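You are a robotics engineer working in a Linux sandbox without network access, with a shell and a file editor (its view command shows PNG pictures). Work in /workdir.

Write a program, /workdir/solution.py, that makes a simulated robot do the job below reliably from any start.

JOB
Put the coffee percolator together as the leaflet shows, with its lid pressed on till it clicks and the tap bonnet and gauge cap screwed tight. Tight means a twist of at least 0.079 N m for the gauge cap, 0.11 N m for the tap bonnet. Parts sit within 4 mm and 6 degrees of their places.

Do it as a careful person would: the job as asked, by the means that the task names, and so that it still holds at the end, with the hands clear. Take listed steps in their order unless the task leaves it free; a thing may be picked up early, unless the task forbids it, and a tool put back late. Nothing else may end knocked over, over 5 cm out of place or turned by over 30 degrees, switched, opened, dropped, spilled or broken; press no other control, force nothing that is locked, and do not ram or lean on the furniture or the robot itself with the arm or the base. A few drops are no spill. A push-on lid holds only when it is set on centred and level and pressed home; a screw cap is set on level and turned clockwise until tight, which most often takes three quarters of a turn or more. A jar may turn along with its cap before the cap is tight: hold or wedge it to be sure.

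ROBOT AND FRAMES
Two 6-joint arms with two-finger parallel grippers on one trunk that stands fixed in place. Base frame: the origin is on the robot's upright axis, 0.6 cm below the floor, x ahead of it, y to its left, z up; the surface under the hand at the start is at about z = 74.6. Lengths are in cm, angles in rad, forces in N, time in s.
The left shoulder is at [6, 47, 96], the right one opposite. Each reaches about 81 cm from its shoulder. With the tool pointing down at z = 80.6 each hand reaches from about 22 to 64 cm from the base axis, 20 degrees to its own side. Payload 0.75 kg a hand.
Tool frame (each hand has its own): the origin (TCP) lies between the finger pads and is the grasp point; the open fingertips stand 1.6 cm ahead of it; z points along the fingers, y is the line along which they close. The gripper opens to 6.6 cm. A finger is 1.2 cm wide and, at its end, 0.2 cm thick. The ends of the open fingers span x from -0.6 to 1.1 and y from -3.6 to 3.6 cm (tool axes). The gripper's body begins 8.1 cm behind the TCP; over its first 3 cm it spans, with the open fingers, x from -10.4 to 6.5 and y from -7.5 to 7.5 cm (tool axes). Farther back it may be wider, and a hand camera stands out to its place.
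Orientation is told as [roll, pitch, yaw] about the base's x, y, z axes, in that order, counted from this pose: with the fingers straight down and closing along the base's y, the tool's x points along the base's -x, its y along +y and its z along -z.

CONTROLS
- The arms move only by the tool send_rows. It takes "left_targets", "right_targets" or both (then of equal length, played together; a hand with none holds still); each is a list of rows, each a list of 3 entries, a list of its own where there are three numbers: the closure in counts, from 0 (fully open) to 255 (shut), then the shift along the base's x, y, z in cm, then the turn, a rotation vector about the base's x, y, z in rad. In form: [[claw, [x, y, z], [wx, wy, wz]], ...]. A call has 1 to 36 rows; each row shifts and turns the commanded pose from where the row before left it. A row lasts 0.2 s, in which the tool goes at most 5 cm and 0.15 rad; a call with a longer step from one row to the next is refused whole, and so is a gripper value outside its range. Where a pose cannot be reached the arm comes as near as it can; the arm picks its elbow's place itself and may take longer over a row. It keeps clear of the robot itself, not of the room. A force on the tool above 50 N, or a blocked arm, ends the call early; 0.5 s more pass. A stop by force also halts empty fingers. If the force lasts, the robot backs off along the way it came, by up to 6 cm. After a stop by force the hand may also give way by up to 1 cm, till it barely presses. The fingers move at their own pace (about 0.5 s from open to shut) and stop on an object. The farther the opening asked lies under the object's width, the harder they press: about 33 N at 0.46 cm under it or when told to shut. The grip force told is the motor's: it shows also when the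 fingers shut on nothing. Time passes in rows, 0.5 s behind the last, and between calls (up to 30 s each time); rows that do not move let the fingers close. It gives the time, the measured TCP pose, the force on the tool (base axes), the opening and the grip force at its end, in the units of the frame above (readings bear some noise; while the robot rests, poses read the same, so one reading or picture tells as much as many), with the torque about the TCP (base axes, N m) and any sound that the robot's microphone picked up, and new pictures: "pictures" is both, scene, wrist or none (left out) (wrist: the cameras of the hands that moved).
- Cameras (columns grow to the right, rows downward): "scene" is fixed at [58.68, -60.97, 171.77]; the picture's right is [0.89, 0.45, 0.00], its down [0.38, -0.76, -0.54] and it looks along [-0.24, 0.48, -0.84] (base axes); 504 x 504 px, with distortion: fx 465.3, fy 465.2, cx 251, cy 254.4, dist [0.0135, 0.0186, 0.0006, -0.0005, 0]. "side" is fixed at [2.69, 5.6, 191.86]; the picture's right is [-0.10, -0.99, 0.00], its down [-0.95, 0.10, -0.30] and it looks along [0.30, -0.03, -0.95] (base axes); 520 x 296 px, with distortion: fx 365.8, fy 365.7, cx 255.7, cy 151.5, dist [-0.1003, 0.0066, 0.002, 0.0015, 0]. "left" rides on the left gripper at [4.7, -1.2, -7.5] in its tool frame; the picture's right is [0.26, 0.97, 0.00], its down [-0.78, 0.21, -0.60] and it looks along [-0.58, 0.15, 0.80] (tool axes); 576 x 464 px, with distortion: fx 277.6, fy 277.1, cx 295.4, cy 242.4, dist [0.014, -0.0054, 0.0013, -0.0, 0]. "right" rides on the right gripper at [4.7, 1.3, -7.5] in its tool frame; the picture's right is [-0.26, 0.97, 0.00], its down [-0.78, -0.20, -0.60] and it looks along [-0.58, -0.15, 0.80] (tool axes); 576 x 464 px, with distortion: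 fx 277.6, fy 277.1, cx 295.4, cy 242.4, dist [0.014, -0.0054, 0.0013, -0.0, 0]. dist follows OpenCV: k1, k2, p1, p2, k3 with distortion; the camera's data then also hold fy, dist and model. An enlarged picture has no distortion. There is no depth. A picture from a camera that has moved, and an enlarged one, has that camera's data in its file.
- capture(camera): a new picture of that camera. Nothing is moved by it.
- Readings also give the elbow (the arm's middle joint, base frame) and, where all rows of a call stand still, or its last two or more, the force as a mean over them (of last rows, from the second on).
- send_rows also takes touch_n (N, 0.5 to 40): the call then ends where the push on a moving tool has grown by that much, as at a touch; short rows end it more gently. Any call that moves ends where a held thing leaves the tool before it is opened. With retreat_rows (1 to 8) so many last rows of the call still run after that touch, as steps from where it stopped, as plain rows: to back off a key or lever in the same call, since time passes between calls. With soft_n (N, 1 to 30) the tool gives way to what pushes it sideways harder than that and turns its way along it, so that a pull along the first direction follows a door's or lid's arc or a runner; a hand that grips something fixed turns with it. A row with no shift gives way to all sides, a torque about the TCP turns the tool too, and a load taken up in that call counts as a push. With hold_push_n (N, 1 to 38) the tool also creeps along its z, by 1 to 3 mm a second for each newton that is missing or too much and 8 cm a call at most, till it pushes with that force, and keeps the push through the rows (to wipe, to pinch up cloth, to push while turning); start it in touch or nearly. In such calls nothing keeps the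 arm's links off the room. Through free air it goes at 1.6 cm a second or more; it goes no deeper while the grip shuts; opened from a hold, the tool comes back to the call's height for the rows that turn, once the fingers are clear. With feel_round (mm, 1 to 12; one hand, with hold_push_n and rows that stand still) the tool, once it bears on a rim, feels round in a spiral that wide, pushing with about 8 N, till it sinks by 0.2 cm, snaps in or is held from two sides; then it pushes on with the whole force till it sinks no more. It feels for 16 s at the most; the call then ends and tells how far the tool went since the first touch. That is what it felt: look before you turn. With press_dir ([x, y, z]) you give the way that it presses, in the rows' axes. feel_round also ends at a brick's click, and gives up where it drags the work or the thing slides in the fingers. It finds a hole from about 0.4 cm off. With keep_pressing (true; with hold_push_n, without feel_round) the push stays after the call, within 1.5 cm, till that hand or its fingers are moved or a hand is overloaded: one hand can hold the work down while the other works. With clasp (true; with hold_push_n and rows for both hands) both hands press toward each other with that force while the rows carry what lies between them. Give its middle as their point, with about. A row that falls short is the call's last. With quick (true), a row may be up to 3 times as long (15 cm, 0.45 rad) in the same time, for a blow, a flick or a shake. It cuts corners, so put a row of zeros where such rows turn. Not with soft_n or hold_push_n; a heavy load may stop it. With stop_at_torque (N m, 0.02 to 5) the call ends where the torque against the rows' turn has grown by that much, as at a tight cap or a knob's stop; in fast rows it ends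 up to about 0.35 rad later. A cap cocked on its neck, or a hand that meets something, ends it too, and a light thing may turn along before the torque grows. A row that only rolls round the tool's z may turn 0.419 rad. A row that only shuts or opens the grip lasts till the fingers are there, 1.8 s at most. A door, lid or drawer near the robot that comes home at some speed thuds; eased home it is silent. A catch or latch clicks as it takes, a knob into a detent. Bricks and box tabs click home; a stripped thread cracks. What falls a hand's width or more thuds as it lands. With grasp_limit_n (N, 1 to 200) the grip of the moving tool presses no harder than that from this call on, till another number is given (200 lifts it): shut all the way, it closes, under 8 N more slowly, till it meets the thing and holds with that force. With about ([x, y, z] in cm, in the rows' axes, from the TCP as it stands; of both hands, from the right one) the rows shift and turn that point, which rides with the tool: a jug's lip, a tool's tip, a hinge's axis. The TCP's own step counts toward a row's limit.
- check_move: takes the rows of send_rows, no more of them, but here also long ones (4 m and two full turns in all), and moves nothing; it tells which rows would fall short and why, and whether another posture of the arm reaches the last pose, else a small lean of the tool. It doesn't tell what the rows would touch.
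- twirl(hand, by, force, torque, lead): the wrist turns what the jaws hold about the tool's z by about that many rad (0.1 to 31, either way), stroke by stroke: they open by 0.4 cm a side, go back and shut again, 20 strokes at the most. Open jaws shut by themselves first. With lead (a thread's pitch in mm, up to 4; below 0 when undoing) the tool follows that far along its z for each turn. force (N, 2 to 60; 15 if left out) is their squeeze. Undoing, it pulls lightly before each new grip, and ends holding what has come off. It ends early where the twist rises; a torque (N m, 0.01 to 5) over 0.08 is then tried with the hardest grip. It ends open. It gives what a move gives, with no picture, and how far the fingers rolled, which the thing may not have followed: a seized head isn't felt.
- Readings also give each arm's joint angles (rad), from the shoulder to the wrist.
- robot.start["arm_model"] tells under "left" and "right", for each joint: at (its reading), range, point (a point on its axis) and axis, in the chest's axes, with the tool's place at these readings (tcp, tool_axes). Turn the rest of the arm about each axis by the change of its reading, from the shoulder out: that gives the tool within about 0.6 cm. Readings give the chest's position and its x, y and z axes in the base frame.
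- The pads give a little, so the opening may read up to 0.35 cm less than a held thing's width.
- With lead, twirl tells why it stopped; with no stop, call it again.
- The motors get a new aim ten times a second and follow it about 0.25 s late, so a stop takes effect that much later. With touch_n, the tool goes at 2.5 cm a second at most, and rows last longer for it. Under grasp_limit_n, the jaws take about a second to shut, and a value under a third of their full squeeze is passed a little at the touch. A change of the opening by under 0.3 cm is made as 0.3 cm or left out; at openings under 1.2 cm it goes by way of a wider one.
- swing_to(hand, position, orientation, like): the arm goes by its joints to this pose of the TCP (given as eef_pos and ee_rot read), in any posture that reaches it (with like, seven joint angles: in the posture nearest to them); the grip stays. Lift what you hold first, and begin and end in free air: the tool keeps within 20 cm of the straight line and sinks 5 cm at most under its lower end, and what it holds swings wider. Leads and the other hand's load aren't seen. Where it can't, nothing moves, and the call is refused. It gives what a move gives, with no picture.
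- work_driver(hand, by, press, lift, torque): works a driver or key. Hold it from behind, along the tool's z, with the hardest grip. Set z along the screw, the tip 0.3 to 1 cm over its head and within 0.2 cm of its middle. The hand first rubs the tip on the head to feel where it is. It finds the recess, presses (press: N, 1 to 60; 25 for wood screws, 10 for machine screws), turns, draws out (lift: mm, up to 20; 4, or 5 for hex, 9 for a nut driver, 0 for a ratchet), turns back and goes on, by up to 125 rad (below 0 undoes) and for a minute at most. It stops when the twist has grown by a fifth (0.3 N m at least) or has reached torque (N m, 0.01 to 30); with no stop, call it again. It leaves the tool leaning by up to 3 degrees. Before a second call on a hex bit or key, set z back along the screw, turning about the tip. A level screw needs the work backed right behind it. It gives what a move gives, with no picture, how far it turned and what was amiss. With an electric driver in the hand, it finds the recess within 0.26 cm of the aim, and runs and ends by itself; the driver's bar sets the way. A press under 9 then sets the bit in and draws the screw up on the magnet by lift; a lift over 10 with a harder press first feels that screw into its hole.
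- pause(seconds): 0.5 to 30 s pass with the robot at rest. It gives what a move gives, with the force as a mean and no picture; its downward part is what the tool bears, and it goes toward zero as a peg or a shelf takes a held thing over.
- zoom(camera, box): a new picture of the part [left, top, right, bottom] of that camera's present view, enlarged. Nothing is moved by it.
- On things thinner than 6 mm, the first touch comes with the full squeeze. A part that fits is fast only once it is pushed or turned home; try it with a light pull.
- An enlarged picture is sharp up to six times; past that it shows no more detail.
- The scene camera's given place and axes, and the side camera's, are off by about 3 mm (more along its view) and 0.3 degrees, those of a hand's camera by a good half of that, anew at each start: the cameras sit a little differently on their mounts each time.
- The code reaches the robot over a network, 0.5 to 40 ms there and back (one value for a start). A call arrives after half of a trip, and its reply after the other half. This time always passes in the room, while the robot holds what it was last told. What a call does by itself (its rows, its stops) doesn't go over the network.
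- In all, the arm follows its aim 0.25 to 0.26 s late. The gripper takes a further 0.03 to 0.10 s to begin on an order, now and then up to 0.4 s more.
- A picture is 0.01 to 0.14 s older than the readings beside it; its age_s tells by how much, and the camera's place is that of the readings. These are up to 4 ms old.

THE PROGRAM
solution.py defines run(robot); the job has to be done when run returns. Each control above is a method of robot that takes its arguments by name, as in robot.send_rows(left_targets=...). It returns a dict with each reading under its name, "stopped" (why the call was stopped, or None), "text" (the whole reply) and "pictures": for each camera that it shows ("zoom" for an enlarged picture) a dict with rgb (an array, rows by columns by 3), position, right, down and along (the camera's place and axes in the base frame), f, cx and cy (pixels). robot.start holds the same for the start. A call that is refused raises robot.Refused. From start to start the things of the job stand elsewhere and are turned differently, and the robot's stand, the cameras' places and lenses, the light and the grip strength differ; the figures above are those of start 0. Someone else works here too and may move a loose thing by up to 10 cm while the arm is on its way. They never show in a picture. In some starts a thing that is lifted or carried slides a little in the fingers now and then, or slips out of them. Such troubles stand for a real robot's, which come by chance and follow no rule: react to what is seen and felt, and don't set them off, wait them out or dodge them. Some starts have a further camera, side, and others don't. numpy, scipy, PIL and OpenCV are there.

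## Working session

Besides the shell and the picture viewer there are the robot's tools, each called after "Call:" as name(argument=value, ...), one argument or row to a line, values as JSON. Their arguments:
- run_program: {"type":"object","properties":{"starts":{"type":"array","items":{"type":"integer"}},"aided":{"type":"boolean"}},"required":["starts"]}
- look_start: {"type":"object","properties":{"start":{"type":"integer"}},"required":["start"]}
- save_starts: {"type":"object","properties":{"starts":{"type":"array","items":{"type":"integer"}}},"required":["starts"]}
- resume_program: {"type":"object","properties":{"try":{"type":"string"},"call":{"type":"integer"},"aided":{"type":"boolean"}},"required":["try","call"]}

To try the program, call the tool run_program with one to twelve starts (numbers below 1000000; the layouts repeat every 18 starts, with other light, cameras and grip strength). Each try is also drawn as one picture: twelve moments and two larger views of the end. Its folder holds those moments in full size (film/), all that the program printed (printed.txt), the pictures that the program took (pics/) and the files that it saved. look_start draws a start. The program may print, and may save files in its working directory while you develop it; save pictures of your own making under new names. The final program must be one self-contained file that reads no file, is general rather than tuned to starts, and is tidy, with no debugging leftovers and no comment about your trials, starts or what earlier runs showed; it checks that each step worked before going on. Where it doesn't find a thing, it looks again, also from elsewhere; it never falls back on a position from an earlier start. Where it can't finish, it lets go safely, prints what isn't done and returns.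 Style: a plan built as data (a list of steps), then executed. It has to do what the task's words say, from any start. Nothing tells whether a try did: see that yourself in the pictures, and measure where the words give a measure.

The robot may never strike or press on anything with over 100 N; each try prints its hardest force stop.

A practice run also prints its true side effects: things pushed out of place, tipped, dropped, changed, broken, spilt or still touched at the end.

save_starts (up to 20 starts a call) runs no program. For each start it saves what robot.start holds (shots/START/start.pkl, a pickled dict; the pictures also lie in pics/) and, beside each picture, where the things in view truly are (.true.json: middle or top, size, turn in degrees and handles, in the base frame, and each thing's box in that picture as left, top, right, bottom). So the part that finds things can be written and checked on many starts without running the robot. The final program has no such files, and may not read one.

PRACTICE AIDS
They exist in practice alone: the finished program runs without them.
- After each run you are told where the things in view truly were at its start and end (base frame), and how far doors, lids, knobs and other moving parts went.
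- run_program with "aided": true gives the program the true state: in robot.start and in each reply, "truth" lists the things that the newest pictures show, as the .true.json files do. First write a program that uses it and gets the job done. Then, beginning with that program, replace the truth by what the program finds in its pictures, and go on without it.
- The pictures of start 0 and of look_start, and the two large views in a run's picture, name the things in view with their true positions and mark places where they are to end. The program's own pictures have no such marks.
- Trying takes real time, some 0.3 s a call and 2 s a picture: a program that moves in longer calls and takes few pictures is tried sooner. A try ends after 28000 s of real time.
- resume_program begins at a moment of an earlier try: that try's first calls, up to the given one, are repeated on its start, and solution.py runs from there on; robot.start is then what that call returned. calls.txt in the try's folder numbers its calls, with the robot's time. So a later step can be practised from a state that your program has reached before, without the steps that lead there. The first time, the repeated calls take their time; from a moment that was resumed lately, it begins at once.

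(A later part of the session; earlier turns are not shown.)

```bash
cd /workdir && cat parts/c_view.py parts/d_shapes.py parts/d_things.py
```

```text
# --------------------------------------------------------------------------- the hand and its camera

FINGER_SECTIONS = [(1.6, -0.12, 0.8), (-3.9, -2.15, 2.0), (-4.9, -2.4, 3.15), (-5.9, -2.4, 3.15), (-7.4, -1.7, 2.3)]
FAINT_EDGE = 2.5


def finger_pieces(opening):
    """The corners of both fingers' convex pieces in the tool frame."""
    rings = []
    for z, x0, x1 in FINGER_SECTIONS:
        inner, outer = opening / 2 + 0.1 * (1.6 - z), opening / 2 + min(0.2 + 0.45 * (1.6 - z), 2.7)
        rings.append(np.array([[x0, inner, z], [x1, inner, z], [x1, outer, z], [x0, outer, z]]))
    return [np.r_[a, b] * [1, side, 1] for side in (1, -1) for a, b in zip(rings, rings[1:])]


class View:
    """A picture from a hand's camera, free of distortion, with the motor angles it was taken at."""

    def __init__(self, arm, picture):
        self.arm, self.opening = arm, arm.opening
        self.focal = np.array([picture["f"], picture.get("fy", picture["f"])])
        self.centre = np.array([picture["cx"], picture["cy"]]) - 0.5
        self.rgb = np.asarray(picture["rgb"], np.uint8)
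        if "dist" in picture:
            lens = np.array([[self.focal[0], 0, self.centre[0]], [0, self.focal[1], self.centre[1]], [0, 0, 1]])
            maps = cv2.initUndistortRectifyMap(lens, np.array(picture["dist"], float), None, lens,
                                               self.rgb.shape[1::-1], cv2.CV_32FC1)
            self.rgb = cv2.remap(self.rgb, *maps, cv2.INTER_CUBIC, borderMode=cv2.BORDER_REPLICATE)
        self.size = np.array(self.rgb.shape[1::-1])
        self.told_pose = camera_pose(picture)
        self.told_mount = inverse(arm.told_pose(arm.motors)) @ self.told_pose
        self.levels = {}
        self.place()
        self.loads = [Thing(arm.load.shape, self.tool @ arm.load.pose)] if arm.load else []

    def place(self):
        """Works out by the arm's calibration where the camera was and what the fingers hide."""
        self.motors = self.arm.told_angles(self.told_pose @ inverse(self.arm.told_mount))
        self.tool = self.arm.forward(self.motors + self.arm.offsets)
        self.pose = self.tool @ self.arm.mount
        self.eye = self.pose[:3, 3]
        self.free = np.ones(self.rgb.shape[:2], np.uint8)
        for piece in finger_pieces(self.opening):
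            hull = cv2.convexHull(np.clip(self.project(carry(self.tool, piece))[0], -2e4, 2e4).round().astype(np.int32))
            cv2.fillConvexPoly(self.free, hull, 0)
            cv2.polylines(self.free, [hull], True, 0, 2 + int(0.02 * self.focal[0]))

    def project(self, points):
        """Pixels and depths of points of the base frame."""
        local = (points - self.eye) @ self.pose[:3, :3]
        depth = np.maximum(local[..., 2], 0.05)
        return local[..., :2] / depth[..., None] * self.focal + self.centre, depth

    def rays(self, pixels):
        flat = (np.asarray(pixels, float) - self.centre) / self.focal
        return np.concatenate([flat, np.ones(flat.shape[:-1] + (1,))], -1)

    def shows(self, pixels):
        index = np.round(pixels).astype(int)
        inside = ((index > 1) & (index < self.size - 2)).all(-1)
        index = np.clip(index, 0, self.size - 1)
        return inside & (self.free[index[..., 1], index[..., 0]] > 0)

    def slopes(self, level):
        """The picture's gradient in its strongest colour, at a size halved so many times."""
        if level not in self.levels:
            picture = self.rgb.astype(np.float32)
            for _ in range(level):
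                picture = cv2.pyrDown(picture)
            picture, gain = cv2.GaussianBlur(picture, (0, 0), 0.7), 0.25 / np.sqrt(cv2.blur(picture, (15, 15)) + 10)
            both = np.stack([gain * cv2.Scharr(picture, -1, *order) for order in ((1, 0), (0, 1))], -1)
            strongest = np.sum(both * both, -1).argmax(-1)
            self.levels[level] = np.take_along_axis(both, strongest[..., None, None], 2)[:, :, 0]
        return self.levels[level]

    def edges_at(self, pixels, normals, level):
        """At rows of pixels: the gradient along the normals, and how far (0 to 1) it looks like such an edge."""
        slope = cv2.remap(self.slopes(level), (pixels / 2 ** level).astype(np.float32), None, cv2.INTER_LINEAR)
        along = (slope[..., 0] * normals[..., 0] + slope[..., 1] * normals[..., 1]) ** 2
        across = slope[..., 0] ** 2 + slope[..., 1] ** 2 - along
        return np.sqrt(along), along / (along + 8 * across + FAINT_EDGE ** 2)


# --------------------------------------------------------------------------- self-calibration

CALIBRATION_SPREAD = np.repeat([0.03, 0.06, 0.15, 0.003, 0.3, 0.006], 3)


def features(view):
    grey = cv2.cvtColor(view.rgb, cv2.COLOR_RGB2GRAY)
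    sift = cv2.SIFT_create(1200, contrastThreshold=0.012, enable_precise_upscale=True)
    keys, described = sift.detectAndCompute(grey, cv2.erode(view.free, np.ones((15, 15))))
    if len(keys) < 2:
        return np.zeros((0, 3)), np.zeros((0, 128), np.float32)
    return view.rays([key.pt for key in keys]), np.sqrt(described / described.sum(1, keepdims=True))


def common_points(views):
    """For each point that two views seem to share: their numbers, the ray in each, and how doubtful it is."""
    found = [features(view) for view in views]
    matches = []
    for i, (rays_i, described_i) in enumerate(found):
        for j, (rays_j, described_j) in enumerate(found[:i]):
            if min(len(rays_i), len(rays_j)) < 12:
                continue
            alike = described_i @ described_j.T
            best = alike.argmax(1)
            mutual = np.nonzero(alike.argmax(0)[best] == np.arange(len(best)))[0]
            gaps = np.sqrt(np.maximum(2 - 2 * np.partition(alike[mutual], -2, axis=1)[:, -2:], 1e-9))
            matches.append((np.full(len(mutual), i), np.full(len(mutual), j), rays_i[mutual], rays_j[best[mutual]],
                            gaps[:, 1] / gaps[:, 0]))
    if not matches:
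        raise Trouble("the hand cameras show nothing to go by")
    return [np.concatenate(column) for column in zip(*matches)]


def calibrate(arms, views):
    """Finds the joint offsets, camera mounts and feet of the arms with which the rays of all views meet.

    Returns, for the arm that is less sure, the number of rays that do.
    """
    own = [[k for k, view in enumerate(views) if view.arm is arm] for arm in arms]
    for arm, numbers in zip(arms, own):
        told = np.array([views[k].told_mount for k in numbers])
        arm.told_mount = frame(told[:, :3, 3].mean(0), Rotation.from_matrix(told[:, :3, :3]).mean().as_matrix())
    for view in views:
        view.place()
    motors = np.array([view.motors for view in views])
    i, j, rays_i, rays_j, doubt = common_points(views)

    def misses(unknowns, chosen):
        poses = np.zeros((len(views), 4, 4))
        for arm, numbers, values in zip(arms, own, unknowns.reshape(len(arms), -1) * CALIBRATION_SPREAD):
            arm.offsets = values[:6]
            arm.mount = frame(arm.told_mount[:3, 3] + values[6:9], rot(values[9:12]) @ arm.told_mount[:3, :3])
            arm.foot = frame(arm.shoulder + values[12:15], rot(values[15:])) @ frame(-arm.shoulder)
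            poses[numbers] = arm.forward(motors[numbers] + arm.offsets) @ arm.mount
        axes_i, axes_j = poses[i[chosen], :3, :3], poses[j[chosen], :3, :3]
        a, b = np.einsum("nab,nb->na", axes_i, rays_i[chosen]), np.einsum("nab,nb->na", axes_j, rays_j[chosen])
        baseline = poses[j[chosen], :3, 3] - poses[i[chosen], :3, 3]
        plane_a, plane_b = np.cross(baseline, a), np.cross(baseline, b)
        slopes = np.c_[np.einsum("nab,na->nb", axes_j[..., :2], plane_a), np.einsum("nab,na->nb", axes_i[..., :2], plane_b)]
        return views[0].focal[0] * np.sum(plane_a * b, axis=1) / (norm(slopes) + 1e-9)

    unknowns = np.zeros(len(arms) * len(CALIBRATION_SPREAD))
    nudges = 1e-4 * np.eye(len(unknowns))
    chosen, likely = np.nonzero(doubt < 0.7)[0], np.nonzero(doubt < 0.85)[0]
    for tolerance in np.maximum(20 * 0.75 ** np.arange(26), 0.4):
        if tolerance < 1.5:
            chosen = likely[np.abs(misses(unknowns, likely)) < 5]
        miss = misses(unknowns, chosen)
        slope = np.array([misses(unknowns + nudge, chosen) - miss for nudge in nudges]) / 1e-4
        weight = tolerance ** 2 / (tolerance ** 2 + miss ** 2 / 2) ** 2
        unknowns -= np.linalg.solve(slope * weight @ slope.T + np.eye(len(unknowns)), slope @ (weight * miss) + unknowns)
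    met = chosen[np.abs(misses(unknowns, chosen)) < 1]
    for view in views:
        view.place()
    return min(int(np.sum(np.isin(i[met], numbers) & np.isin(j[met], numbers))) for numbers in own)


# --------------------------------------------------------------------------- shapes

FAR = 6.0


def line_marks(start, end, count):
    """Points along a line, each with the line's direction."""
    shares = (np.arange(count)[:, None] + 0.5) / count
    return np.stack([start + shares * (end - start), np.tile(unit(end - start), (count, 1))], 1)


def mark_count(length):
    return max(2, int(min(length / 0.12, 40 + length)))


@dataclass(frozen=True)
class Round:
    """A solid of revolution with an upright axis at x: a rod, a tube with a bore, or a cone.

    Its edges that show in pictures are among: top, bottom, sides, inner top, j for inner bottom.
    """
    radius: float
    low: float
    high: float
    bore: float = 0.0
    taper: float = 0.0
    x: float = 0.0
    edges: str = "tbsi"

    def distance(self, points):
        r, z = np.hypot(points[..., 0] - self.x, points[..., 1]), points[..., 2]
        slope = self.taper / (self.high - self.low)
        mantle = (r - self.radius + slope * (z - self.low)) / math.hypot(1, slope)
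        radial = r - self.radius + min(self.taper, 0)
        if self.bore:
            radial = np.maximum(radial, self.bore - r)
        axial = np.maximum(self.low - z, z - self.high)
        return np.maximum(mantle, np.where((radial > 0) & (axial > 0), np.hypot(radial, axial), np.maximum(radial, axial)))

    def points(self, gap=1.0):
        circle = heading(np.linspace(0, math.tau, max(8, int(math.tau * self.radius / gap)), endpoint=False))
        return np.concatenate([circle * (self.radius - share * self.taper) + [self.x, 0, self.low + share * (self.high - self.low)]
                               for share in np.linspace(0, 1, 2 + int((self.high - self.low) / gap))])

    def outline(self, eye):
        """Points on the edges as seen from the eye, each with the edge's direction."""
        marks = [np.zeros((0, 2, 3))]
        foot, top = np.array([[self.x, 0, self.low], [self.x, 0, self.high]])
        for name, centre, radius in (("t", top, self.radius - self.taper), ("b", foot, self.radius),
                                     ("i", top, self.bore), ("j", foot, self.bore)):
            if name in self.edges and radius:
                out = heading(np.linspace(0, math.tau, mark_count(math.tau * radius), endpoint=False))
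                marks.append(np.stack([centre + radius * out, out[:, [1, 0, 2]] * [-1, 1, 0]], 1))
        radius_at_eye = self.radius - self.taper * (eye[2] - self.low) / (self.high - self.low)
        away = norm((eye - foot)[:2])
        if "s" in self.edges and abs(radius_at_eye) < away:
            for out in heading(bearing(eye - foot) + np.array([1, -1]) * math.acos(radius_at_eye / away)):
                marks.append(line_marks(foot + self.radius * out, top + (self.radius - self.taper) * out,
                                        mark_count(self.high - self.low)))
        return np.concatenate(marks)

    def hides(self, eye, points, shrink):
        """Whether the solid stands between the eye and each point."""
        eye, rays = eye - [self.x, 0, 0], points - eye
        ends = (np.array([[self.low + shrink], [self.high - shrink]]) - eye[2]) / (rays[:, 2] + 1e-9)
        first, last = np.maximum(ends.min(0), 0), np.minimum(ends.max(0), 1)
        slope = self.taper / (self.high - self.low)
        radius, growth = self.radius - shrink * math.hypot(1, slope) - slope * (eye[2] - self.low), -slope * rays[:, 2]
        deepest = (radius * growth - rays[:, :2] @ eye[:2]) / (np.sum(rays[:, :2] ** 2, 1) - growth ** 2 + 1e-9)
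        shares = np.array([first, last, np.clip(deepest, first, last)])
        r = np.hypot(eye[0] + shares * rays[:, 0], eye[1] + shares * rays[:, 1])
        return (first < last) & (r < radius + growth * shares).any(0) & (r >= (self.bore and self.bore + shrink)).any(0)


@dataclass(frozen=True)
class Block:
    """A box given by its middle and its size, pitched about y, with the directions of its edges that show."""
    middle: tuple
    size: tuple
    pitch: float = 0.0
    edges: str = "xyz"

    def distance(self, points):
        beyond = np.abs((points - self.middle) @ about(Y, self.pitch)) - np.array(self.size) / 2
        return norm(np.maximum(beyond, 0)) + np.minimum(beyond.max(-1), 0)

    def points(self, gap=1.0):
        grid = np.stack(np.meshgrid(*[np.linspace(-0.5, 0.5, 2 + int(s / gap)) for s in self.size]), -1).reshape(-1, 3)
        on_edge = (np.abs(grid) == 0.5).sum(1) >= 2
        return grid[on_edge] * self.size @ about(Y, self.pitch).T + self.middle

    def outline(self, eye):
        half = about(Y, self.pitch).T * np.array(self.size)[:, None] / 2
        marks = [np.zeros((0, 2, 3))]
        for k in map("xyz".index, self.edges):
            for a, b in ((1, 1), (1, -1), (-1, 1), (-1, -1)):
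                middle = self.middle + a * half[k - 1] + b * half[k - 2]
                marks.append(line_marks(middle - half[k], middle + half[k], mark_count(self.size[k])))
        return np.concatenate(marks)

    def hides(self, eye, points, shrink):
        axes, half = about(Y, self.pitch), np.array(self.size) / 2 - shrink
        ends = (np.array([[-half], [half]]) - (eye - self.middle) @ axes) / ((points - eye) @ axes + 1e-9)
        return np.maximum(ends.min(0).max(-1), 0) < np.minimum(ends.max(0).min(-1), 1)


@dataclass(frozen=True)
class Rest:
    """A way to rest on the table: the tilt of the axis, and the heights of the origin and of the clearest outline."""
    outline: float
    tilt: float = 0.0
    height: float = 0.0


@dataclass(frozen=True)
class Grip:
    """Where the pads take hold, how wide the thing is there, and the hand's possible turns about z.

    The fingers open wider than the thing by the gape to take it, and by the berth to let it go.
    """
    place: tuple
    width: float
    turns: tuple = tuple(range(0, 360, 15))
    gape: float = 2.2
    berth: float = 1.0


@dataclass(eq=False)
class Shape:
    """What a thing is like, in its own frame: the origin under its middle, z along its axis.

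    It looks the same after a turn by its period, or after any turn if that is zero.
    """
    name: str
    solids: list
    rests: list = field(default_factory=list)
    grips: list = field(default_factory=list)
    period: int = 0
    reversible: bool = False
    colour: str = ""

    def __post_init__(self):
        self.points = np.concatenate([solid.points() for solid in self.solids])
        self.low, self.high = self.points.min(0), self.points.max(0)
        self.radius, self.height = norm(self.points[:, :2]).max(), self.high[2]

    def distance(self, points):
        return np.min([solid.distance(points) for solid in self.solids], axis=0)


@dataclass(eq=False)
class Thing:
    shape: Shape
    pose: np.ndarray

    @property
    def place(self):
        return self.pose[:3, 3]

    @property
    def axis(self):
        return self.pose[:3, 2]

    @property
    def middle(self):
        return self.place + self.axis * self.shape.height / 2

    def distance(self, points):
        local = (points - self.place) @ self.pose[:3, :3]
        near = ((local > self.shape.low - FAR) & (local < self.shape.high + FAR)).all(-1)
        distance = np.full(points.shape[:-1], FAR)
        if near.any():
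            distance[near] = np.minimum(self.shape.distance(local[near]), FAR)
        return distance

    def hides(self, eye, points, shrink=0.02):
        local = carry(inverse(self.pose), np.vstack([eye, points]))
        return np.any([solid.hides(local[0], local[1:], shrink) for solid in self.shape.solids], axis=0)

    def outline(self, eye):
        local = (eye - self.place) @ self.pose[:3, :3]
        marks = np.concatenate([solid.outline(local) for solid in self.shape.solids]) @ self.pose[:3, :3].T
        return marks[:, 0] + self.place, marks[:, 1]


def distance_to(things, points):
    distance = np.full(points.shape[:-1], FAR)
    for thing in things:
        distance = np.minimum(distance, thing.distance(points))
    return distance


# --------------------------------------------------------------------------- the things of the job

GAUGE_X, TAP_X, FLOOR, LID_HOME, THREAD_PITCH = 12.0, 17.5, 6.0, 19.2, 0.17
POT = Shape("percolator pot", [
    Round(8.0, 6.2, 20, bore=7.7, edges="tsij"), Round(8.0, 5.0, 6.2, edges=""), Round(8.26, 0, 5.0),
    Round(2.8, 6.9, 7.0, bore=2.43, edges="i"), Round(2.8, 6.2, 6.25, bore=2.05, edges="i"),
    Block((0, 9.35, 16.7), (4.8, 2.7, 1.7)), Block((0, -9.35, 16.7), (4.8, 2.7, 1.7)),
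    Block((12.3, 0, 7.05), (8.6, 1.45, 1.05), edges="x"),
    Round(1.49, 6.4, 8.1, bore=1.03, x=TAP_X, edges="tbs"), Round(1.3, 8.1, 8.9, bore=1.03, x=TAP_X, edges="tsi"),
    Round(1.1, 5.8, 6.6, x=TAP_X, edges=""), Round(0.6, 4.2, 5.8, x=TAP_X, edges="bs"),
    Round(1.04, 6.2, 9.0, bore=0.88, x=GAUGE_X), Round(0.9, 6.2, 7.0, x=GAUGE_X, edges=""),
    Block((9.5, 0, 16.2), (3.0, 1.18, 0.5), edges="x"),
    Round(1.24, 15.8, 16.6, bore=0.64, x=GAUGE_X, edges="tbs"), Round(0.9, 16.6, 17.4, bore=0.64, x=GAUGE_X)],
    [Rest(20.0)],
    [Grip((TAP_X, 0, 7.2), 3.0, (0, 180)), Grip((0, 9.7, 16.7), 4.8, (90, 270)), Grip((0, -9.7, 16.7), 4.8, (90, 270))],
    period=360)
STEM = Shape("pump stem", [
    Round(2.0, 0, 0.7), Round(2.0, 0.7, 1.7, taper=1.5, edges="s"), Round(1.05, 4.2, 4.5, edges="t"),
    Round(0.49, 1.7, 13.2, edges="s"), Round(0.49, 13.2, 13.5, taper=0.15, edges="t")],
    [Rest(0.7), Rest(1.2, 96.9, 2.07)], [Grip((0, 0, 11.9), 1.0)])
SPRING = Shape("stem spring", [Round(0.79, 0, 2.05, bore=0.67)],
               [Rest(2.05), Rest(0.9, 90, 0.83)], [Grip((0, 0, 1.3), 1.65)], reversible=True)
BASKET = Shape("coffee basket", [
    Round(5.2, 0, 4.5, bore=5.03, edges="tsi"), Round(5.1, 0, 0.2, bore=0.56, edges=""), Round(0.8, 0, 4.5, bore=0.56, edges="tsi")],
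    [Rest(4.5)], [Grip((0, 0, 3.3), 1.6, gape=1.8)])
SPREADER = Shape("water spreader", [Round(5.4, 0, 0.3, bore=0.56, edges="t"), Round(1.1, 0.3, 1.4, bore=0.56)],
                 [Rest(0.3)], [Grip((0, 0, 0.95), 2.2)])
LID = Shape("percolator lid", [
    Round(7.6, 0, 0.6, edges=""), Round(8.28, 0.6, 1.05, edges="t"), Round(8.28, 1.05, 2.25, taper=7.1, edges=""),
    Round(1.14, 2.25, 3.3, edges="bs"), Round(1.74, 3.3, 4.4, edges="bs"), Round(1.74, 4.4, 4.6, taper=0.1, edges="t")],
    [Rest(1.05)], [Grip((0, 0, 3.8), 3.5)])
LIDDED_POT = replace(POT, rests=[Rest(LID_HOME + 1.05)], solids=POT.solids + [
    replace(solid, low=solid.low + LID_HOME, high=solid.high + LID_HOME) for solid in LID.solids])
SEAL = Shape("tap seal", [
    Round(0.8, 0, 0.4, taper=-0.2, edges="bs"), Round(1.0, 0.4, 1.8, edges="bs"), Round(1.0, 1.8, 2.2, taper=0.2, edges="ts")],
    [Rest(2.2), Rest(1.0, 90, 1.0)], [Grip((0, 0, 1.6), 2.0)], reversible=True, colour="orange")
BONNET = Shape("tap bonnet", [
    Round(1.83, 0, 2.1, bore=1.38, edges="tbs"), Round(1.8, 1.4, 2.1, edges=""), Block((0, 0, 3.6), (1.44, 0.74, 3.0))],
    [Rest(1.8, 90, 1.8), Rest(1.5, 108, 2.35), Rest(2.1)], [Grip((0, 0, 3.9), 0.8, (0, 180), 1.8, 1.8), Grip((0, 0, 1.2), 3.7)],
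    period=180, colour="black")
TUBE = Shape("gauge tube", [
    Round(0.5, 0, 0.4, bore=0.4, taper=-0.1, edges="bs"), Round(0.6, 0.4, 10, bore=0.4, edges="s"),
    Round(0.6, 10, 10.4, bore=0.4, taper=0.1, edges="tsi"),
    *(Round(0.61, band - 0.04, band + 0.04, bore=0.4, edges="tb") for band in (2.6, 3.9, 5.2, 6.5, 7.8))],
    [Rest(0.6, 90, 0.6), Rest(10.4)], [Grip((0, 0, 9.4), 1.2)], reversible=True)
CAP = Shape("gauge cap", [Round(1.37, 0, 2.1, bore=0.98, edges="tbs"), Round(1.35, 1.4, 2.1, edges="")],
            [Rest(2.1), Rest(1.4, 90, 1.36)], [Grip((0, 0, 1.15), 2.75, gape=1.8)], colour="black")
HOLDER = Shape("tube holder", [Block((0, 0, 1.5), (5, 5, 3))], [Rest(3.0)], period=90)

# The table with its two leaflets, and the room to keep out of around them; the origin is mid front edge.
TABLE_DEPTH, TABLE_WIDTH = 46.0, 119.8
BENCH = Shape("table", [
    Block((37, 0, -0.02), (74, TABLE_WIDTH, 0.04), edges="xy"), Block((36.6, -37, 0.15), (19.2, 42.1, 0.3), edges="xy"),
    Block((35.3, 37, 13.5), (0.2, 42.1, 30.1), 30 * DEG, edges="yz"),
    Block((38.7, -37, 13.5), (0.2, 42.1, 30.1), -30 * DEG, edges="yz")])
SURROUNDINGS = Shape("surroundings", BENCH.solids[1:] + [
    Block((42, 37, 8), (10, 42, 16)), Block((37, -37, 11), (17, 28, 22)), Block((61, 0, 5), (28, 120, 10)),
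    Block((48, -10.5, 6), (6, 6, 12)), Block((45, 93, 0), (90, 60, 40))])
STAND = Shape("robot's stand", [Block((0, 0, 78), (38, 124, 12))])


@dataclass(eq=False)
class Seat:
    """Where a part belongs: on the pot or on the stem, so far along the pot's x.

    The heights are those of the part's foot: where it first engages, how deep the hand leads it, and at home.
    The marks are points of the pot to look at, and the twist is what tightens a screwed part, in N m.
    """
    part: Shape
    on: Shape
    x: float
    mouth: float
    depth: float
    home: float
    marks: np.ndarray
    twist: float = 0.0
    hover: float = 2.2

    @property
    def over(self):
        return self.mouth + self.hover
```

```bash
cd /workdir && cat parts/e_fitting.py parts/e_search.py parts/f_planning.py
```

```text
# --------------------------------------------------------------------------- fitting shapes to pictures

@dataclass
class Leeway:
    """How far a thing may be from where it is supposed: shifts along given axes and turns about them."""
    shifts: tuple
    turns: tuple = (0, 0, 0)
    origin: np.ndarray = None

    def moves(self, thing):
        """The pivot, and one row of shift and turn for each freedom."""
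        origin = frame(thing.place) if self.origin is None else self.origin
        sizes = np.r_[self.shifts, self.turns]
        return origin[:3, 3], (np.kron(np.eye(2), origin[:3, :3].T) * sizes[:, None])[sizes > 0]


def moved(thing, pivot, move):
    return Thing(thing.shape, frame(pivot + move[:3], rot(move[3:])) @ frame(-pivot) @ thing.pose)


class Sighting:
    """The edges of a thing that one view should show, and how their pixels go along with its moves."""

    def __init__(self, thing, view, others, pivot, moves):
        points, directions = thing.outline(view.eye)
        pixels, depth = view.project(points)
        along = (view.project(points + 0.01 * directions)[0] - pixels) * (100 * depth / view.focal[0])[:, None]
        seen = view.shows(pixels) & (depth > 1)
        for hiding in [thing, *others, *(load for load in view.loads if load.shape is not thing.shape)]:
            if seen.any():
                seen[seen] = ~hiding.hides(view.eye, points[seen], 0.02 if hiding is thing else -0.03)
        self.view, self.seen, self.pixels = view, seen, pixels[seen]
        self.normals = unit(along[seen, ::-1] * [1, -1]).astype(np.float32)
        self.weights = np.minimum(norm(along[seen]), 1)
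        self.scale = view.focal[0] / depth[seen].mean() if seen.any() else 1.0
        shifts = moves[:, None, :3] + np.cross(moves[:, None, 3:], points[seen] - pivot)
        self.flow = (view.project(points[seen] + 1e-3 * shifts)[0] - self.pixels) * 1e3

    def level(self, width):
        """The size of picture in which an edge is about so many pixels wide."""
        return int(np.clip(math.log2(max(width, 1)), 0, 5))

    def support(self, guesses, width):
        pixels = self.pixels + np.tensordot(guesses, self.flow, 1)
        return self.view.edges_at(pixels, self.normals, self.level(width))[1] @ self.weights

    def nearest_edges(self, width):
        """For each pixel, how far along its normal an edge is and how clear."""
        level = self.level(width / 2.5)
        steps = np.arange(-12, 13) * max(width / 5, 0.5)
        pixels = self.pixels[:, None] + steps[:, None] * self.normals[:, None]
        strength, clear = self.view.edges_at(pixels, self.normals[:, None], level)
        strength = ndimage.gaussian_filter1d(strength, 0.8, axis=1)
        left, here, right = strength[:, :-2], strength[:, 1:-1], strength[:, 2:]
        clear = clear[:, 1:-1] * ((here > left) & (here >= right))
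        best = np.arange(len(here)), np.argmax(clear * np.sqrt(here) * np.exp(-0.5 * (steps[1:-1] / width) ** 2), 1)
        fine = 0.5 * (right - left)[best] / np.maximum((2 * here - left - right)[best], 1e-6)
        return steps[1:-1][best[1]] + np.clip(fine, -1, 1) * (steps[1] - steps[0]), clear[best]


@dataclass
class Fit:
    """A thing as the views show it, with the share and the number of its edge points that they bear out."""
    thing: Thing
    share: float = 0.0
    count: float = 0.0


def sightings(thing, views, others, pivot, moves):
    found = (Sighting(thing, view, others, pivot, moves) for view in views)
    return [sighting for sighting in found if len(sighting.pixels) >= 6]


def rough_guesses(found, freedoms):
    """Searches the leeway from coarse to fine; returns the few guesses that lay most edges right."""
    random = np.random.default_rng(0)
    across = np.concatenate([np.sum(s.flow * s.normals, -1) / s.scale for s in found], 1)
    effects, directions = np.linalg.eigh(across @ across.T / across.shape[1])
    effects = np.sqrt(np.maximum(effects, 1e-12))
    finest = max(0.015, 0.5 / max(s.scale for s in found))
    grain = finest
    while np.prod(np.maximum(4 * effects / grain, 1)) > 1200:
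        grain *= 1.2
    guesses = random.uniform(-2, 2, (1500, freedoms))
    guesses[:300] /= 2
    while True:
        support = sum(s.support(guesses, grain * s.scale) for s in found) * np.exp(-0.012 * np.sum(guesses ** 2, 1))
        kept = []
        for _ in range(8):
            kept.append(guesses[support.argmax()])
            support[norm((guesses - kept[-1]) @ directions * effects) < 1.5 * grain] *= 0.01
        if grain < finest:
            return kept[:3]
        spread = random.normal(size=(50, 1, freedoms)) * np.minimum(0.6 * grain / effects, 0.5) @ directions.T
        guesses = np.concatenate([kept, *(kept + spread)])
        grain *= 0.6


def refine(thing, views, others, pivot, moves, guess):
    """Draws the thing's outline onto the nearest edges, by least squares."""
    for reach in (0.08, 0.05, 0.03, 0.025):
        found = sightings(moved(thing, pivot, guess @ moves), views, others, pivot + guess @ moves[:, :3], moves)
        if not found:
            return Fit(thing)
        widths = [max(reach * s.scale, 0.6 + 12 * reach) for s in found]
        edges = [s.nearest_edges(width) for s, width in zip(found, widths)]
        off = np.concatenate([edge[0] / width for edge, width in zip(edges, widths)])
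        slope = np.concatenate([np.sum(s.flow * s.normals, -1) / width for s, width in zip(found, widths)], 1)
        counts = np.concatenate([s.weights for s in found])
        clear = counts * np.concatenate([edge[1] for edge in edges])
        step = np.zeros(len(moves))
        for _ in range(5):
            weight = clear / (1 + (off - step @ slope) ** 2) ** 2
            step = np.linalg.solve(slope * weight @ slope.T + np.eye(len(moves)), slope @ (weight * off) - guess)
        guess = guess + step
    return Fit(moved(thing, pivot, guess @ moves), weight.sum() / max(counts.sum(), 25 * len(views)), weight.sum())


def fit(thing, views, leeway, others=()):
    """The pose within the leeway in which the thing's outline best matches the edges in the views."""
    pivot, moves = leeway.moves(thing)
    found = sightings(thing, views, others, pivot, moves)
    if not found:
        return Fit(thing)
    return max((refine(thing, views, others, pivot, moves, guess) for guess in rough_guesses(found, len(moves))),
               key=lambda result: result.share)


# --------------------------------------------------------------------------- finding things on the table

CELL = 0.2
SURE = 0.2


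def find_bench(views, arms):
    """The table stands before the robot, some way below its shoulders."""
    below = arms[0].shoulder[2] - 22
    rough = [fit(Thing(BENCH, frame((x, y, below))), views[::2], Leeway((3, 3, 0.8), (0, 0, 0.08)))
             for x in (24, 32) for y in (-8, 0, 8)]
    return fit(max(rough, key=lambda result: result.share).thing, views, Leeway((0.5, 0.5, 0.4), (0, 0, 0.01)))


def best_views(thing, views, others, count):
    """The views that show the thing largest."""
    def size(view):
        pixels, depth = view.project(points)
        shown = view.shows(pixels)
        for other in others:
            shown &= ~other.hides(view.eye, points)
        return np.mean(shown * view.focal[0] / depth)

    points = carry(thing.pose, thing.shape.points[::1 + len(thing.shape.points) // 40])
    return sorted(views, key=size, reverse=True)[:count]


def resting_leeway(thing, shift, rise):
    """The freedom of a thing that stands or lies on the table."""
    spin = min(0.15, 2 * shift / thing.shape.radius) if thing.shape.period else 0
    if thing.axis[2] > 0.9:
        return Leeway((shift, shift, rise), (0, 0, spin))
    return Leeway((shift, shift, rise), (spin, 0.03, 0.1), frame(thing.middle, about(Z, bearing(thing.axis))))


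def has_its_colour(thing, views):
    """Whether the thing looks orange or black if it should, and not orange otherwise."""
    body = 0.85 * (carry(thing.pose, thing.shape.points) - thing.middle) + thing.middle
    ring = thing.place + (thing.shape.radius + 3) * heading(np.arange(0, math.tau, 0.5))
    inside, outside = [], []
    for view in views:
        for colours, points in ((inside, body), (outside, ring)):
            pixels = view.project(points)[0]
            column, row = pixels[view.shows(pixels)].round().astype(int).T
            colours.extend(view.rgb[row, column])
    if not inside or not outside:
        return False
    red, green, blue = np.median(inside, axis=0)
    if thing.shape.colour == "black":
        return np.percentile(np.max(inside, axis=1), 15) < 0.4 * np.percentile(outside, 70)
    return (red > 1.25 * green and red > 1.6 * blue + 15) == (thing.shape.colour == "orange")


class TableMap:
    """The table seen from above: the edges on which the views agree, at any height over it."""

    def __init__(self, bench, views):
        self.bench, self.views, self.layers = bench, views, {}
        x, y = np.meshgrid(np.arange(-6, TABLE_DEPTH + 4, CELL), np.arange(-TABLE_WIDTH / 2 - 4, TABLE_WIDTH / 2 + 4, CELL))
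        self.points = carry(bench.pose, np.stack([x, y, 0 * x], -1))
        covered = Thing(SURROUNDINGS, bench.pose).hides(1e4 * Z, self.points.reshape(-1, 3)).reshape(x.shape)
        self.on_table = (x > 0) & (np.abs(y) < TABLE_WIDTH / 2) & ~covered

    def edges(self, height):
        """Complex numbers with the clearness of each cell's edge and twice the angle of its normal."""
        if height not in self.layers:
            total, count = 0, 1.0
            for view in self.views:
                pixels, depth = view.project(self.points + height * Z)
                plan = cv2.remap(view.rgb, pixels.astype(np.float32), None, cv2.INTER_LINEAR)
                plan = 16 * np.sqrt(plan.astype(np.float32) + 10)
                slope = (cv2.Scharr(plan, -1, 1, 0) + 1j * cv2.Scharr(plan, -1, 0, 1)) / 32
                weight = view.shows(pixels) * np.minimum(25 / depth, 1.5) ** 2
                total = total + weight * np.sum(slope ** 2, -1) / (np.sum(np.abs(slope) ** 2, -1) + 150)
                count = count + weight
            self.layers[height] = ndimage.gaussian_filter(total / count, 0.6)
        return self.layers[height]

    def match(self, thing, height):
        """How well the thing's outline from above matches with its middle on each cell."""
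        eye = thing.middle + [0.1, 0, 1e4]
        points, directions = thing.outline(eye)
        used = ~thing.hides(eye, points) & ((np.abs(points[:, 2] - height) < 0.05) | (thing.axis[2] < 0.9))
        used &= np.abs(directions[:, 2]) < 0.5
        column, row = np.round((points[used] - thing.middle)[:, :2] / CELL).astype(int).T
        half = max(np.abs(column).max(), np.abs(row).max())
        stamp = np.zeros((2 * half + 1, 2 * half + 1), complex)
        np.add.at(stamp, (row + half, column + half), -np.exp(2j * bearing(directions[used])) / used.sum())
        edges = self.edges(height)
        return cv2.filter2D(edges.real, -1, stamp.real) + cv2.filter2D(edges.imag, -1, stamp.imag)

    def likely_things(self, shape, rest, free, count):
        yaws = np.arange(0, 360 if rest.tilt else 90 if shape is HOLDER else 1, 10) * DEG
        things = [Thing(shape, frame(rest.height * Z, axes)) for axes in about(Z, yaws) @ about(Y, rest.tilt * DEG)]
        matches = np.array([self.match(thing, rest.outline) * free for thing in things])
        for _ in range(count):
            k, row, column = np.unravel_index(matches.argmax(), matches.shape)
            spot = frame(self.points[row, column], self.bench.pose[:3, :3])
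            yield Thing(shape, spot @ shifted(things[k].pose, things[k].middle * [-1, -1, 0]))
            matches[np.cos(yaws - yaws[k]) > 0.8, max(row - 8, 0):row + 9, max(column - 8, 0):column + 9] = 0

    def find(self, shape, others):
        """The best match for the shape anywhere on the table where no other thing is."""
        taken = [thing.distance(self.points + height * Z) < 0.5 for thing in others for height in (0.1, 1.0)]
        free = self.on_table & ~ndimage.binary_fill_holes(np.any(taken, axis=0))
        results = []
        for rest in shape.rests:
            for thing in self.likely_things(shape, rest, free, 1 if shape is POT else 4):
                views = best_views(thing, self.views, others, 8)
                result = fit(best_spin(thing, views, others), views, resting_leeway(thing, 0.25, 0.15), others)
                if not has_its_colour(result.thing, views):
                    result.share /= 3
                if rest is not shape.rests[0]:
                    result.share *= 0.75
                results.append(result)
        return max(results, key=lambda result: result.share)


def best_spin(thing, views, others):
    """The thing turned about its own axis as the views suggest."""
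    if not thing.shape.period:
        return thing

    def support(turned):
        found = sightings(turned, views, others, turned.place, np.zeros((1, 6)))
        return sum(s.support(np.zeros((1, 1)), 0.3 * step * thing.shape.radius * s.scale)[0] - 0.15 * s.weights.sum()
                   for s in found)

    step = min(0.25, 0.8 / thing.shape.radius)
    spins = frame(axes=about(Z, np.arange(0, thing.shape.period * DEG, step)))
    return max((Thing(thing.shape, pose) for pose in thing.pose @ spins), key=support)


# --------------------------------------------------------------------------- keeping clear

HAND_BLOCKS = [Block((0, 0, -9.0), (4.0, 15.0, 3.1)), Block((-0.9, 0, -12), (4.8, 4.0, 6.0)),
               Block((-8.4, 0, -11.7), (4.4, 5.2, 3.0), -25 * DEG)]


def hand_points(arm, opening):
    """Points on the outline of a hand in its tool frame."""
    camera = Block((5.2, math.copysign(1.35, arm.mount[1, 3]), -8.2), (1.8, 2.0, 1.8), -37 * DEG)
    edges = [np.linspace(piece[:4], piece[4:], 1 + int(piece[0, 2] - piece[4, 2]), endpoint=False).reshape(-1, 3)
             for piece in finger_pieces(opening)]
    return np.concatenate(edges + [block.points() for block in HAND_BLOCKS + [camera]])


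def clearance(arm, q, points, things):
    """The least distance of an arm, with the given points riding on its tool, from the things."""
    tool = arm.forward(q)
    outline = carry(tool, points)
    wrist = tool[..., :3, 3] - arm.hand * tool[..., :3, 2]
    links = np.concatenate([np.linspace(wrist + 4 * tool[..., :3, 2], wrist, 2, axis=-2),
                            np.linspace(wrist, arm.elbow(q), 10, axis=-2)], -2)
    hand = distance_to(things, outline).min(-1)
    return np.minimum(hand, 2 * (distance_to(things, links).min(-1) - 3.5))


def find_way(arm, goal, points, things, table):
    """Joint angles by way of which an arm gets to its goal with room to spare, or None."""
    start = arm.joints

    def room(q):
        return np.minimum(clearance(arm, q, points, things), carry(arm.forward(q), points)[..., 2].min(-1) - table)

    ends = arm.forward(np.array([start, goal]))
    room_at_ends = room(np.array([start, goal]))
    nodes = [start[None], goal[None]]
    for q in np.linspace(start, goal, 5):
        pose, out = arm.forward(q), heading(q[0])
        nodes += [arm.solve(frame(pose[:3, 3] + up * Z - back * out, about(np.cross(out, Z), tip) @ pose[:3, :3]))[None]
                  for up, back, tip in [(3, 0, 0), (7, 0, 0), (7, 5, 0), (12, 1, 0), (17, 4, 0), (17, 4, 0.3), (24, 0, 0),
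                                        (14, 12, 0), (24, 10, 0), (32, 12, 0), (2, 10, 0)]]
        nodes.append(arm.solve(shifted(pose, -6 * pose[:3, 2]))[None])
        nodes.append(np.array([[q[0], -0.35, 1.6, 0, 1.6, q[5]]]))
    nodes = np.concatenate(nodes)
    usable = (arm.margin(nodes) > 0) & (room(nodes) > min(room_at_ends.min(), 1.0))
    usable[:2] = True
    nodes = nodes[usable]
    places = arm.forward(nodes)[:, :3, 3]
    lengths = norm(places[:, None] - places) + 4 * norm(nodes[:, None] - nodes) + 3

    def passable(a, b, spare):
        q = np.linspace(nodes[a], nodes[b], 3 + int(lengths[a, b] / 1.2))
        away = norm(arm.forward(q)[:, None, :3, 3] - ends[:, :3, 3])
        needed = np.minimum(spare, (room_at_ends - 0.15 + 0.12 * away).min(1))
        return all(np.all(room(q[first::4]) >= needed[first::4]) for first in (2, 0, 1, 3))

    for spare in (2.5, 1.2):
        costs, checked = lengths.copy(), set()
        while True:
            totals, before = csgraph.dijkstra(costs, indices=0, return_predecessors=True)
            if not np.isfinite(totals[1]):
                break
            way = [1]
            while way[0]:
                way.insert(0, before[way[0]])
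            for a, b in zip(way, way[1:]):
                if (a, b) not in checked and not passable(a, b, spare):
                    costs[a, b] = costs[b, a] = np.inf
                    break
                checked.add((a, b))
            else:
                return nodes[way[1:]]
    return None


# --------------------------------------------------------------------------- choosing grasps and places

PAD = np.array([0.33, 0, 1.25])
PITCHES = np.arange(-60, 61, 7.5) * DEG
TURNS = frame(axes=about(Z, np.arange(0, 360, 15) * DEG))
APPROACH = 6.0


def grasps(grip, pitches, pad=PAD):
    """Poses of the tool in a thing's frame, by pitch about the line of closing and by turn about the thing's axis."""
    axes = about(Z, np.array(grip.turns) * DEG) @ about(Y, pitches)[:, None] @ FINGERS_DOWN
    return frame(grip.place, axes) @ frame(-pad)


def backed(pose, by):
    return pose @ frame(-by * Z)


def strain(arm, poses, points, things, table):
    """How awkward each pose of the tool is for the arm; infinite where it can't be reached or something is in the way."""
    q = arm.solve(poses)
    margin = arm.margin(q)
    usable = (margin > 0.03) & (carry(poses, points)[..., 2].min(-1) > table + 0.12)
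    room = clearance(arm, q[usable], points, things)
    cost = np.full(usable.shape, np.inf)
    cost[usable] = np.where(room > 0.1, 0.5 / np.clip(room, 0.1, 3) + 0.08 / margin[usable] + 0.4 * np.abs(q[usable, 3]), np.inf)
    return cost


def picking_strain(arm, thing, grip, grasp, others, table):
    poses, points = thing.pose @ grasp, hand_points(arm, min(grip.width + grip.gape, OPEN))
    cost = np.max([strain(arm, pose, points, others, table)
                   for pose in (poses, backed(poses, APPROACH / 2), backed(poses, APPROACH), shifted(poses, 4 * Z))], axis=0)
    return np.where(thing.shape.distance(carry(grasp, points)).min(-1) > 0.05, cost, np.inf)


def placing_strain(arm, grip, poses, heights, others, table):
    points = hand_points(arm, grip.width + grip.berth)
    return np.max([strain(arm, shifted(poses, height * Z), points, others, table) for height in heights], axis=0)


@dataclass
class Carry:
    """A way to take a thing somewhere: the tool's pose in the thing's frame is its grasp."""
    cost: float
    arm: Arm = None
    thing: Thing = None
    grip: Grip = None
    grasp: np.ndarray = None


def plan_carry(arm, thing, goal, drop, others, table, on_axis=False):
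    """The best grasp with which the arm both lifts the thing and lowers it onto the goal from so high above."""
    best = Carry(np.inf)
    ends = [thing]
    if thing.shape.reversible and thing.axis[2] < 0.9:
        ends.append(Thing(thing.shape, thing.pose @ frame(thing.shape.height * Z, about(X, math.pi))))
    for grip in thing.shape.grips[:1 if on_axis else None]:
        pitches = np.zeros(1) if on_axis else PITCHES
        options = grasps(grip, pitches, PAD * [0, 0, 1] if on_axis else PAD)
        placing = placing_strain(arm, grip, goal @ TURNS @ options[:, :1], (0, drop / 2, drop), others, table).min(1)
        for end in ends if np.isfinite(placing).any() else ():
            cost = picking_strain(arm, end, grip, options, others, table) + (placing + 3 * pitches ** 2)[:, None]
            cost += 10 * np.abs((end.pose @ options)[..., 2, 1])
            if cost.min() < best.cost:
                best = Carry(cost.min(), arm, end, grip, options.reshape(-1, 4, 4)[cost.argmin()])
    return best


def free_spots(shape, bench, things):
    """Places on the table with room for a thing of the shape, and how much room there is."""
    x, y = np.meshgrid(np.arange(shape.radius + 2.5, TABLE_DEPTH, 2.0), np.arange(-50, 51, 2.0))
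    spots = carry(bench.pose, np.stack([x, y, 0 * x], -1).reshape(-1, 3))
    ring = shape.radius * heading(np.arange(0, math.tau, 0.4))
    points = np.concatenate([share * ring + height * Z for share in (0.3, 1) for height in (0.3, 7, 15)])
    room = distance_to(things, spots[:, None] + points).min(1)
    return spots[room > 1.5], room[room > 1.5]


POT_WALL = np.concatenate([8.3 * heading(np.arange(0, math.tau, 0.15)) + height * Z for height in (0.3, 5, 19)])
POT_FITTINGS = POT.points[norm(POT.points[:, :2]) > 9][::5]


def pot_route(pot, bench, fixed, loose, shortfall):
    """Poses through which the pot slides to where the shortfall is least; it crosses loose things only if it must."""
    steps = np.meshgrid(np.arange(-17, 4) * 1.5, np.arange(-15, 16) * 1.5, np.arange(-22, 23) * 10 * DEG, indexing="ij")
    states = np.stack(steps, -1)

    def poses_at(values):
        return frame(pot.place + values * [1, 1, 0], about(Z, values[..., 2]) @ pot.pose[:3, :3])

    def room(things):
        fittings = np.array([distance_to(things, carry(slab, POT_FITTINGS)).min(-1) for slab in poses])
        return np.minimum(distance_to(things, carry(poses[:, :, :1], POT_WALL)).min(-1), 0.7 * fittings).ravel()

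    poses, start = poses_at(states), norm(states).argmin()
    from_edge = carry(inverse(bench.pose), poses[..., :3, 3].reshape(-1, 3))[:, 0] - 8.3
    firm, soft = np.minimum(room(fixed), from_edge), room(loose)
    toll = 1 + np.maximum(2.5 - np.minimum(firm, soft), 0) ** 2 + 15 * (soft < 0.9)
    toll[firm < min(0.9, firm[start] - 0.1)] = 1e6
    pairs = cKDTree(states.reshape(-1, 3) / [1.5, 1.5, 10 * DEG]).query_pairs(1.8, output_type="ndarray").T
    lengths = norm(np.subtract(*states.reshape(-1, 3)[pairs]) * [1, 1, 8]) * toll[pairs].mean(0)
    totals, before = csgraph.dijkstra(coo_matrix((lengths, pairs), (toll.size,) * 2), False, start, True)
    way = [np.argmin(totals + 3 * toll + 20 * shortfall(poses).ravel())]
    while way[0] != start:
        way.insert(0, before[way[0]])
    route = states.reshape(-1, 3)[way]
    route[1:-1] = (route[:-2] + 2 * route[1:-1] + route[2:]) / 4
    return poses_at(route)


def plan_drag(arms, route, others, table):
    """The grasp that takes the pot farthest along its route, and the number of poses it gets through."""
    best, reached = Carry(np.inf), 0
    pot = Thing(POT, route[0])
    for arm in arms:
        for grip in POT.grips:
            options = grasps(grip, PITCHES).reshape(-1, 4, 4)
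            cost = picking_strain(arm, pot, grip, options, others, table) + grip.place[2] / 3 + 3 * options[:, 2, 2]
            for grasp, first in zip(options[np.isfinite(cost)], cost[np.isfinite(cost)]):
                along = placing_strain(arm, grip, route @ grasp, (0, 3), others, table)
                count = int(np.cumprod(along < 2.5).sum())
                total = first + along[:count].max(initial=0) + (len(route) - count) + 4 * (count < len(route))
                if count > 1 and total < best.cost:
                    best, reached = Carry(total, arm, pot, grip, grasp), count
    return best, reached
```

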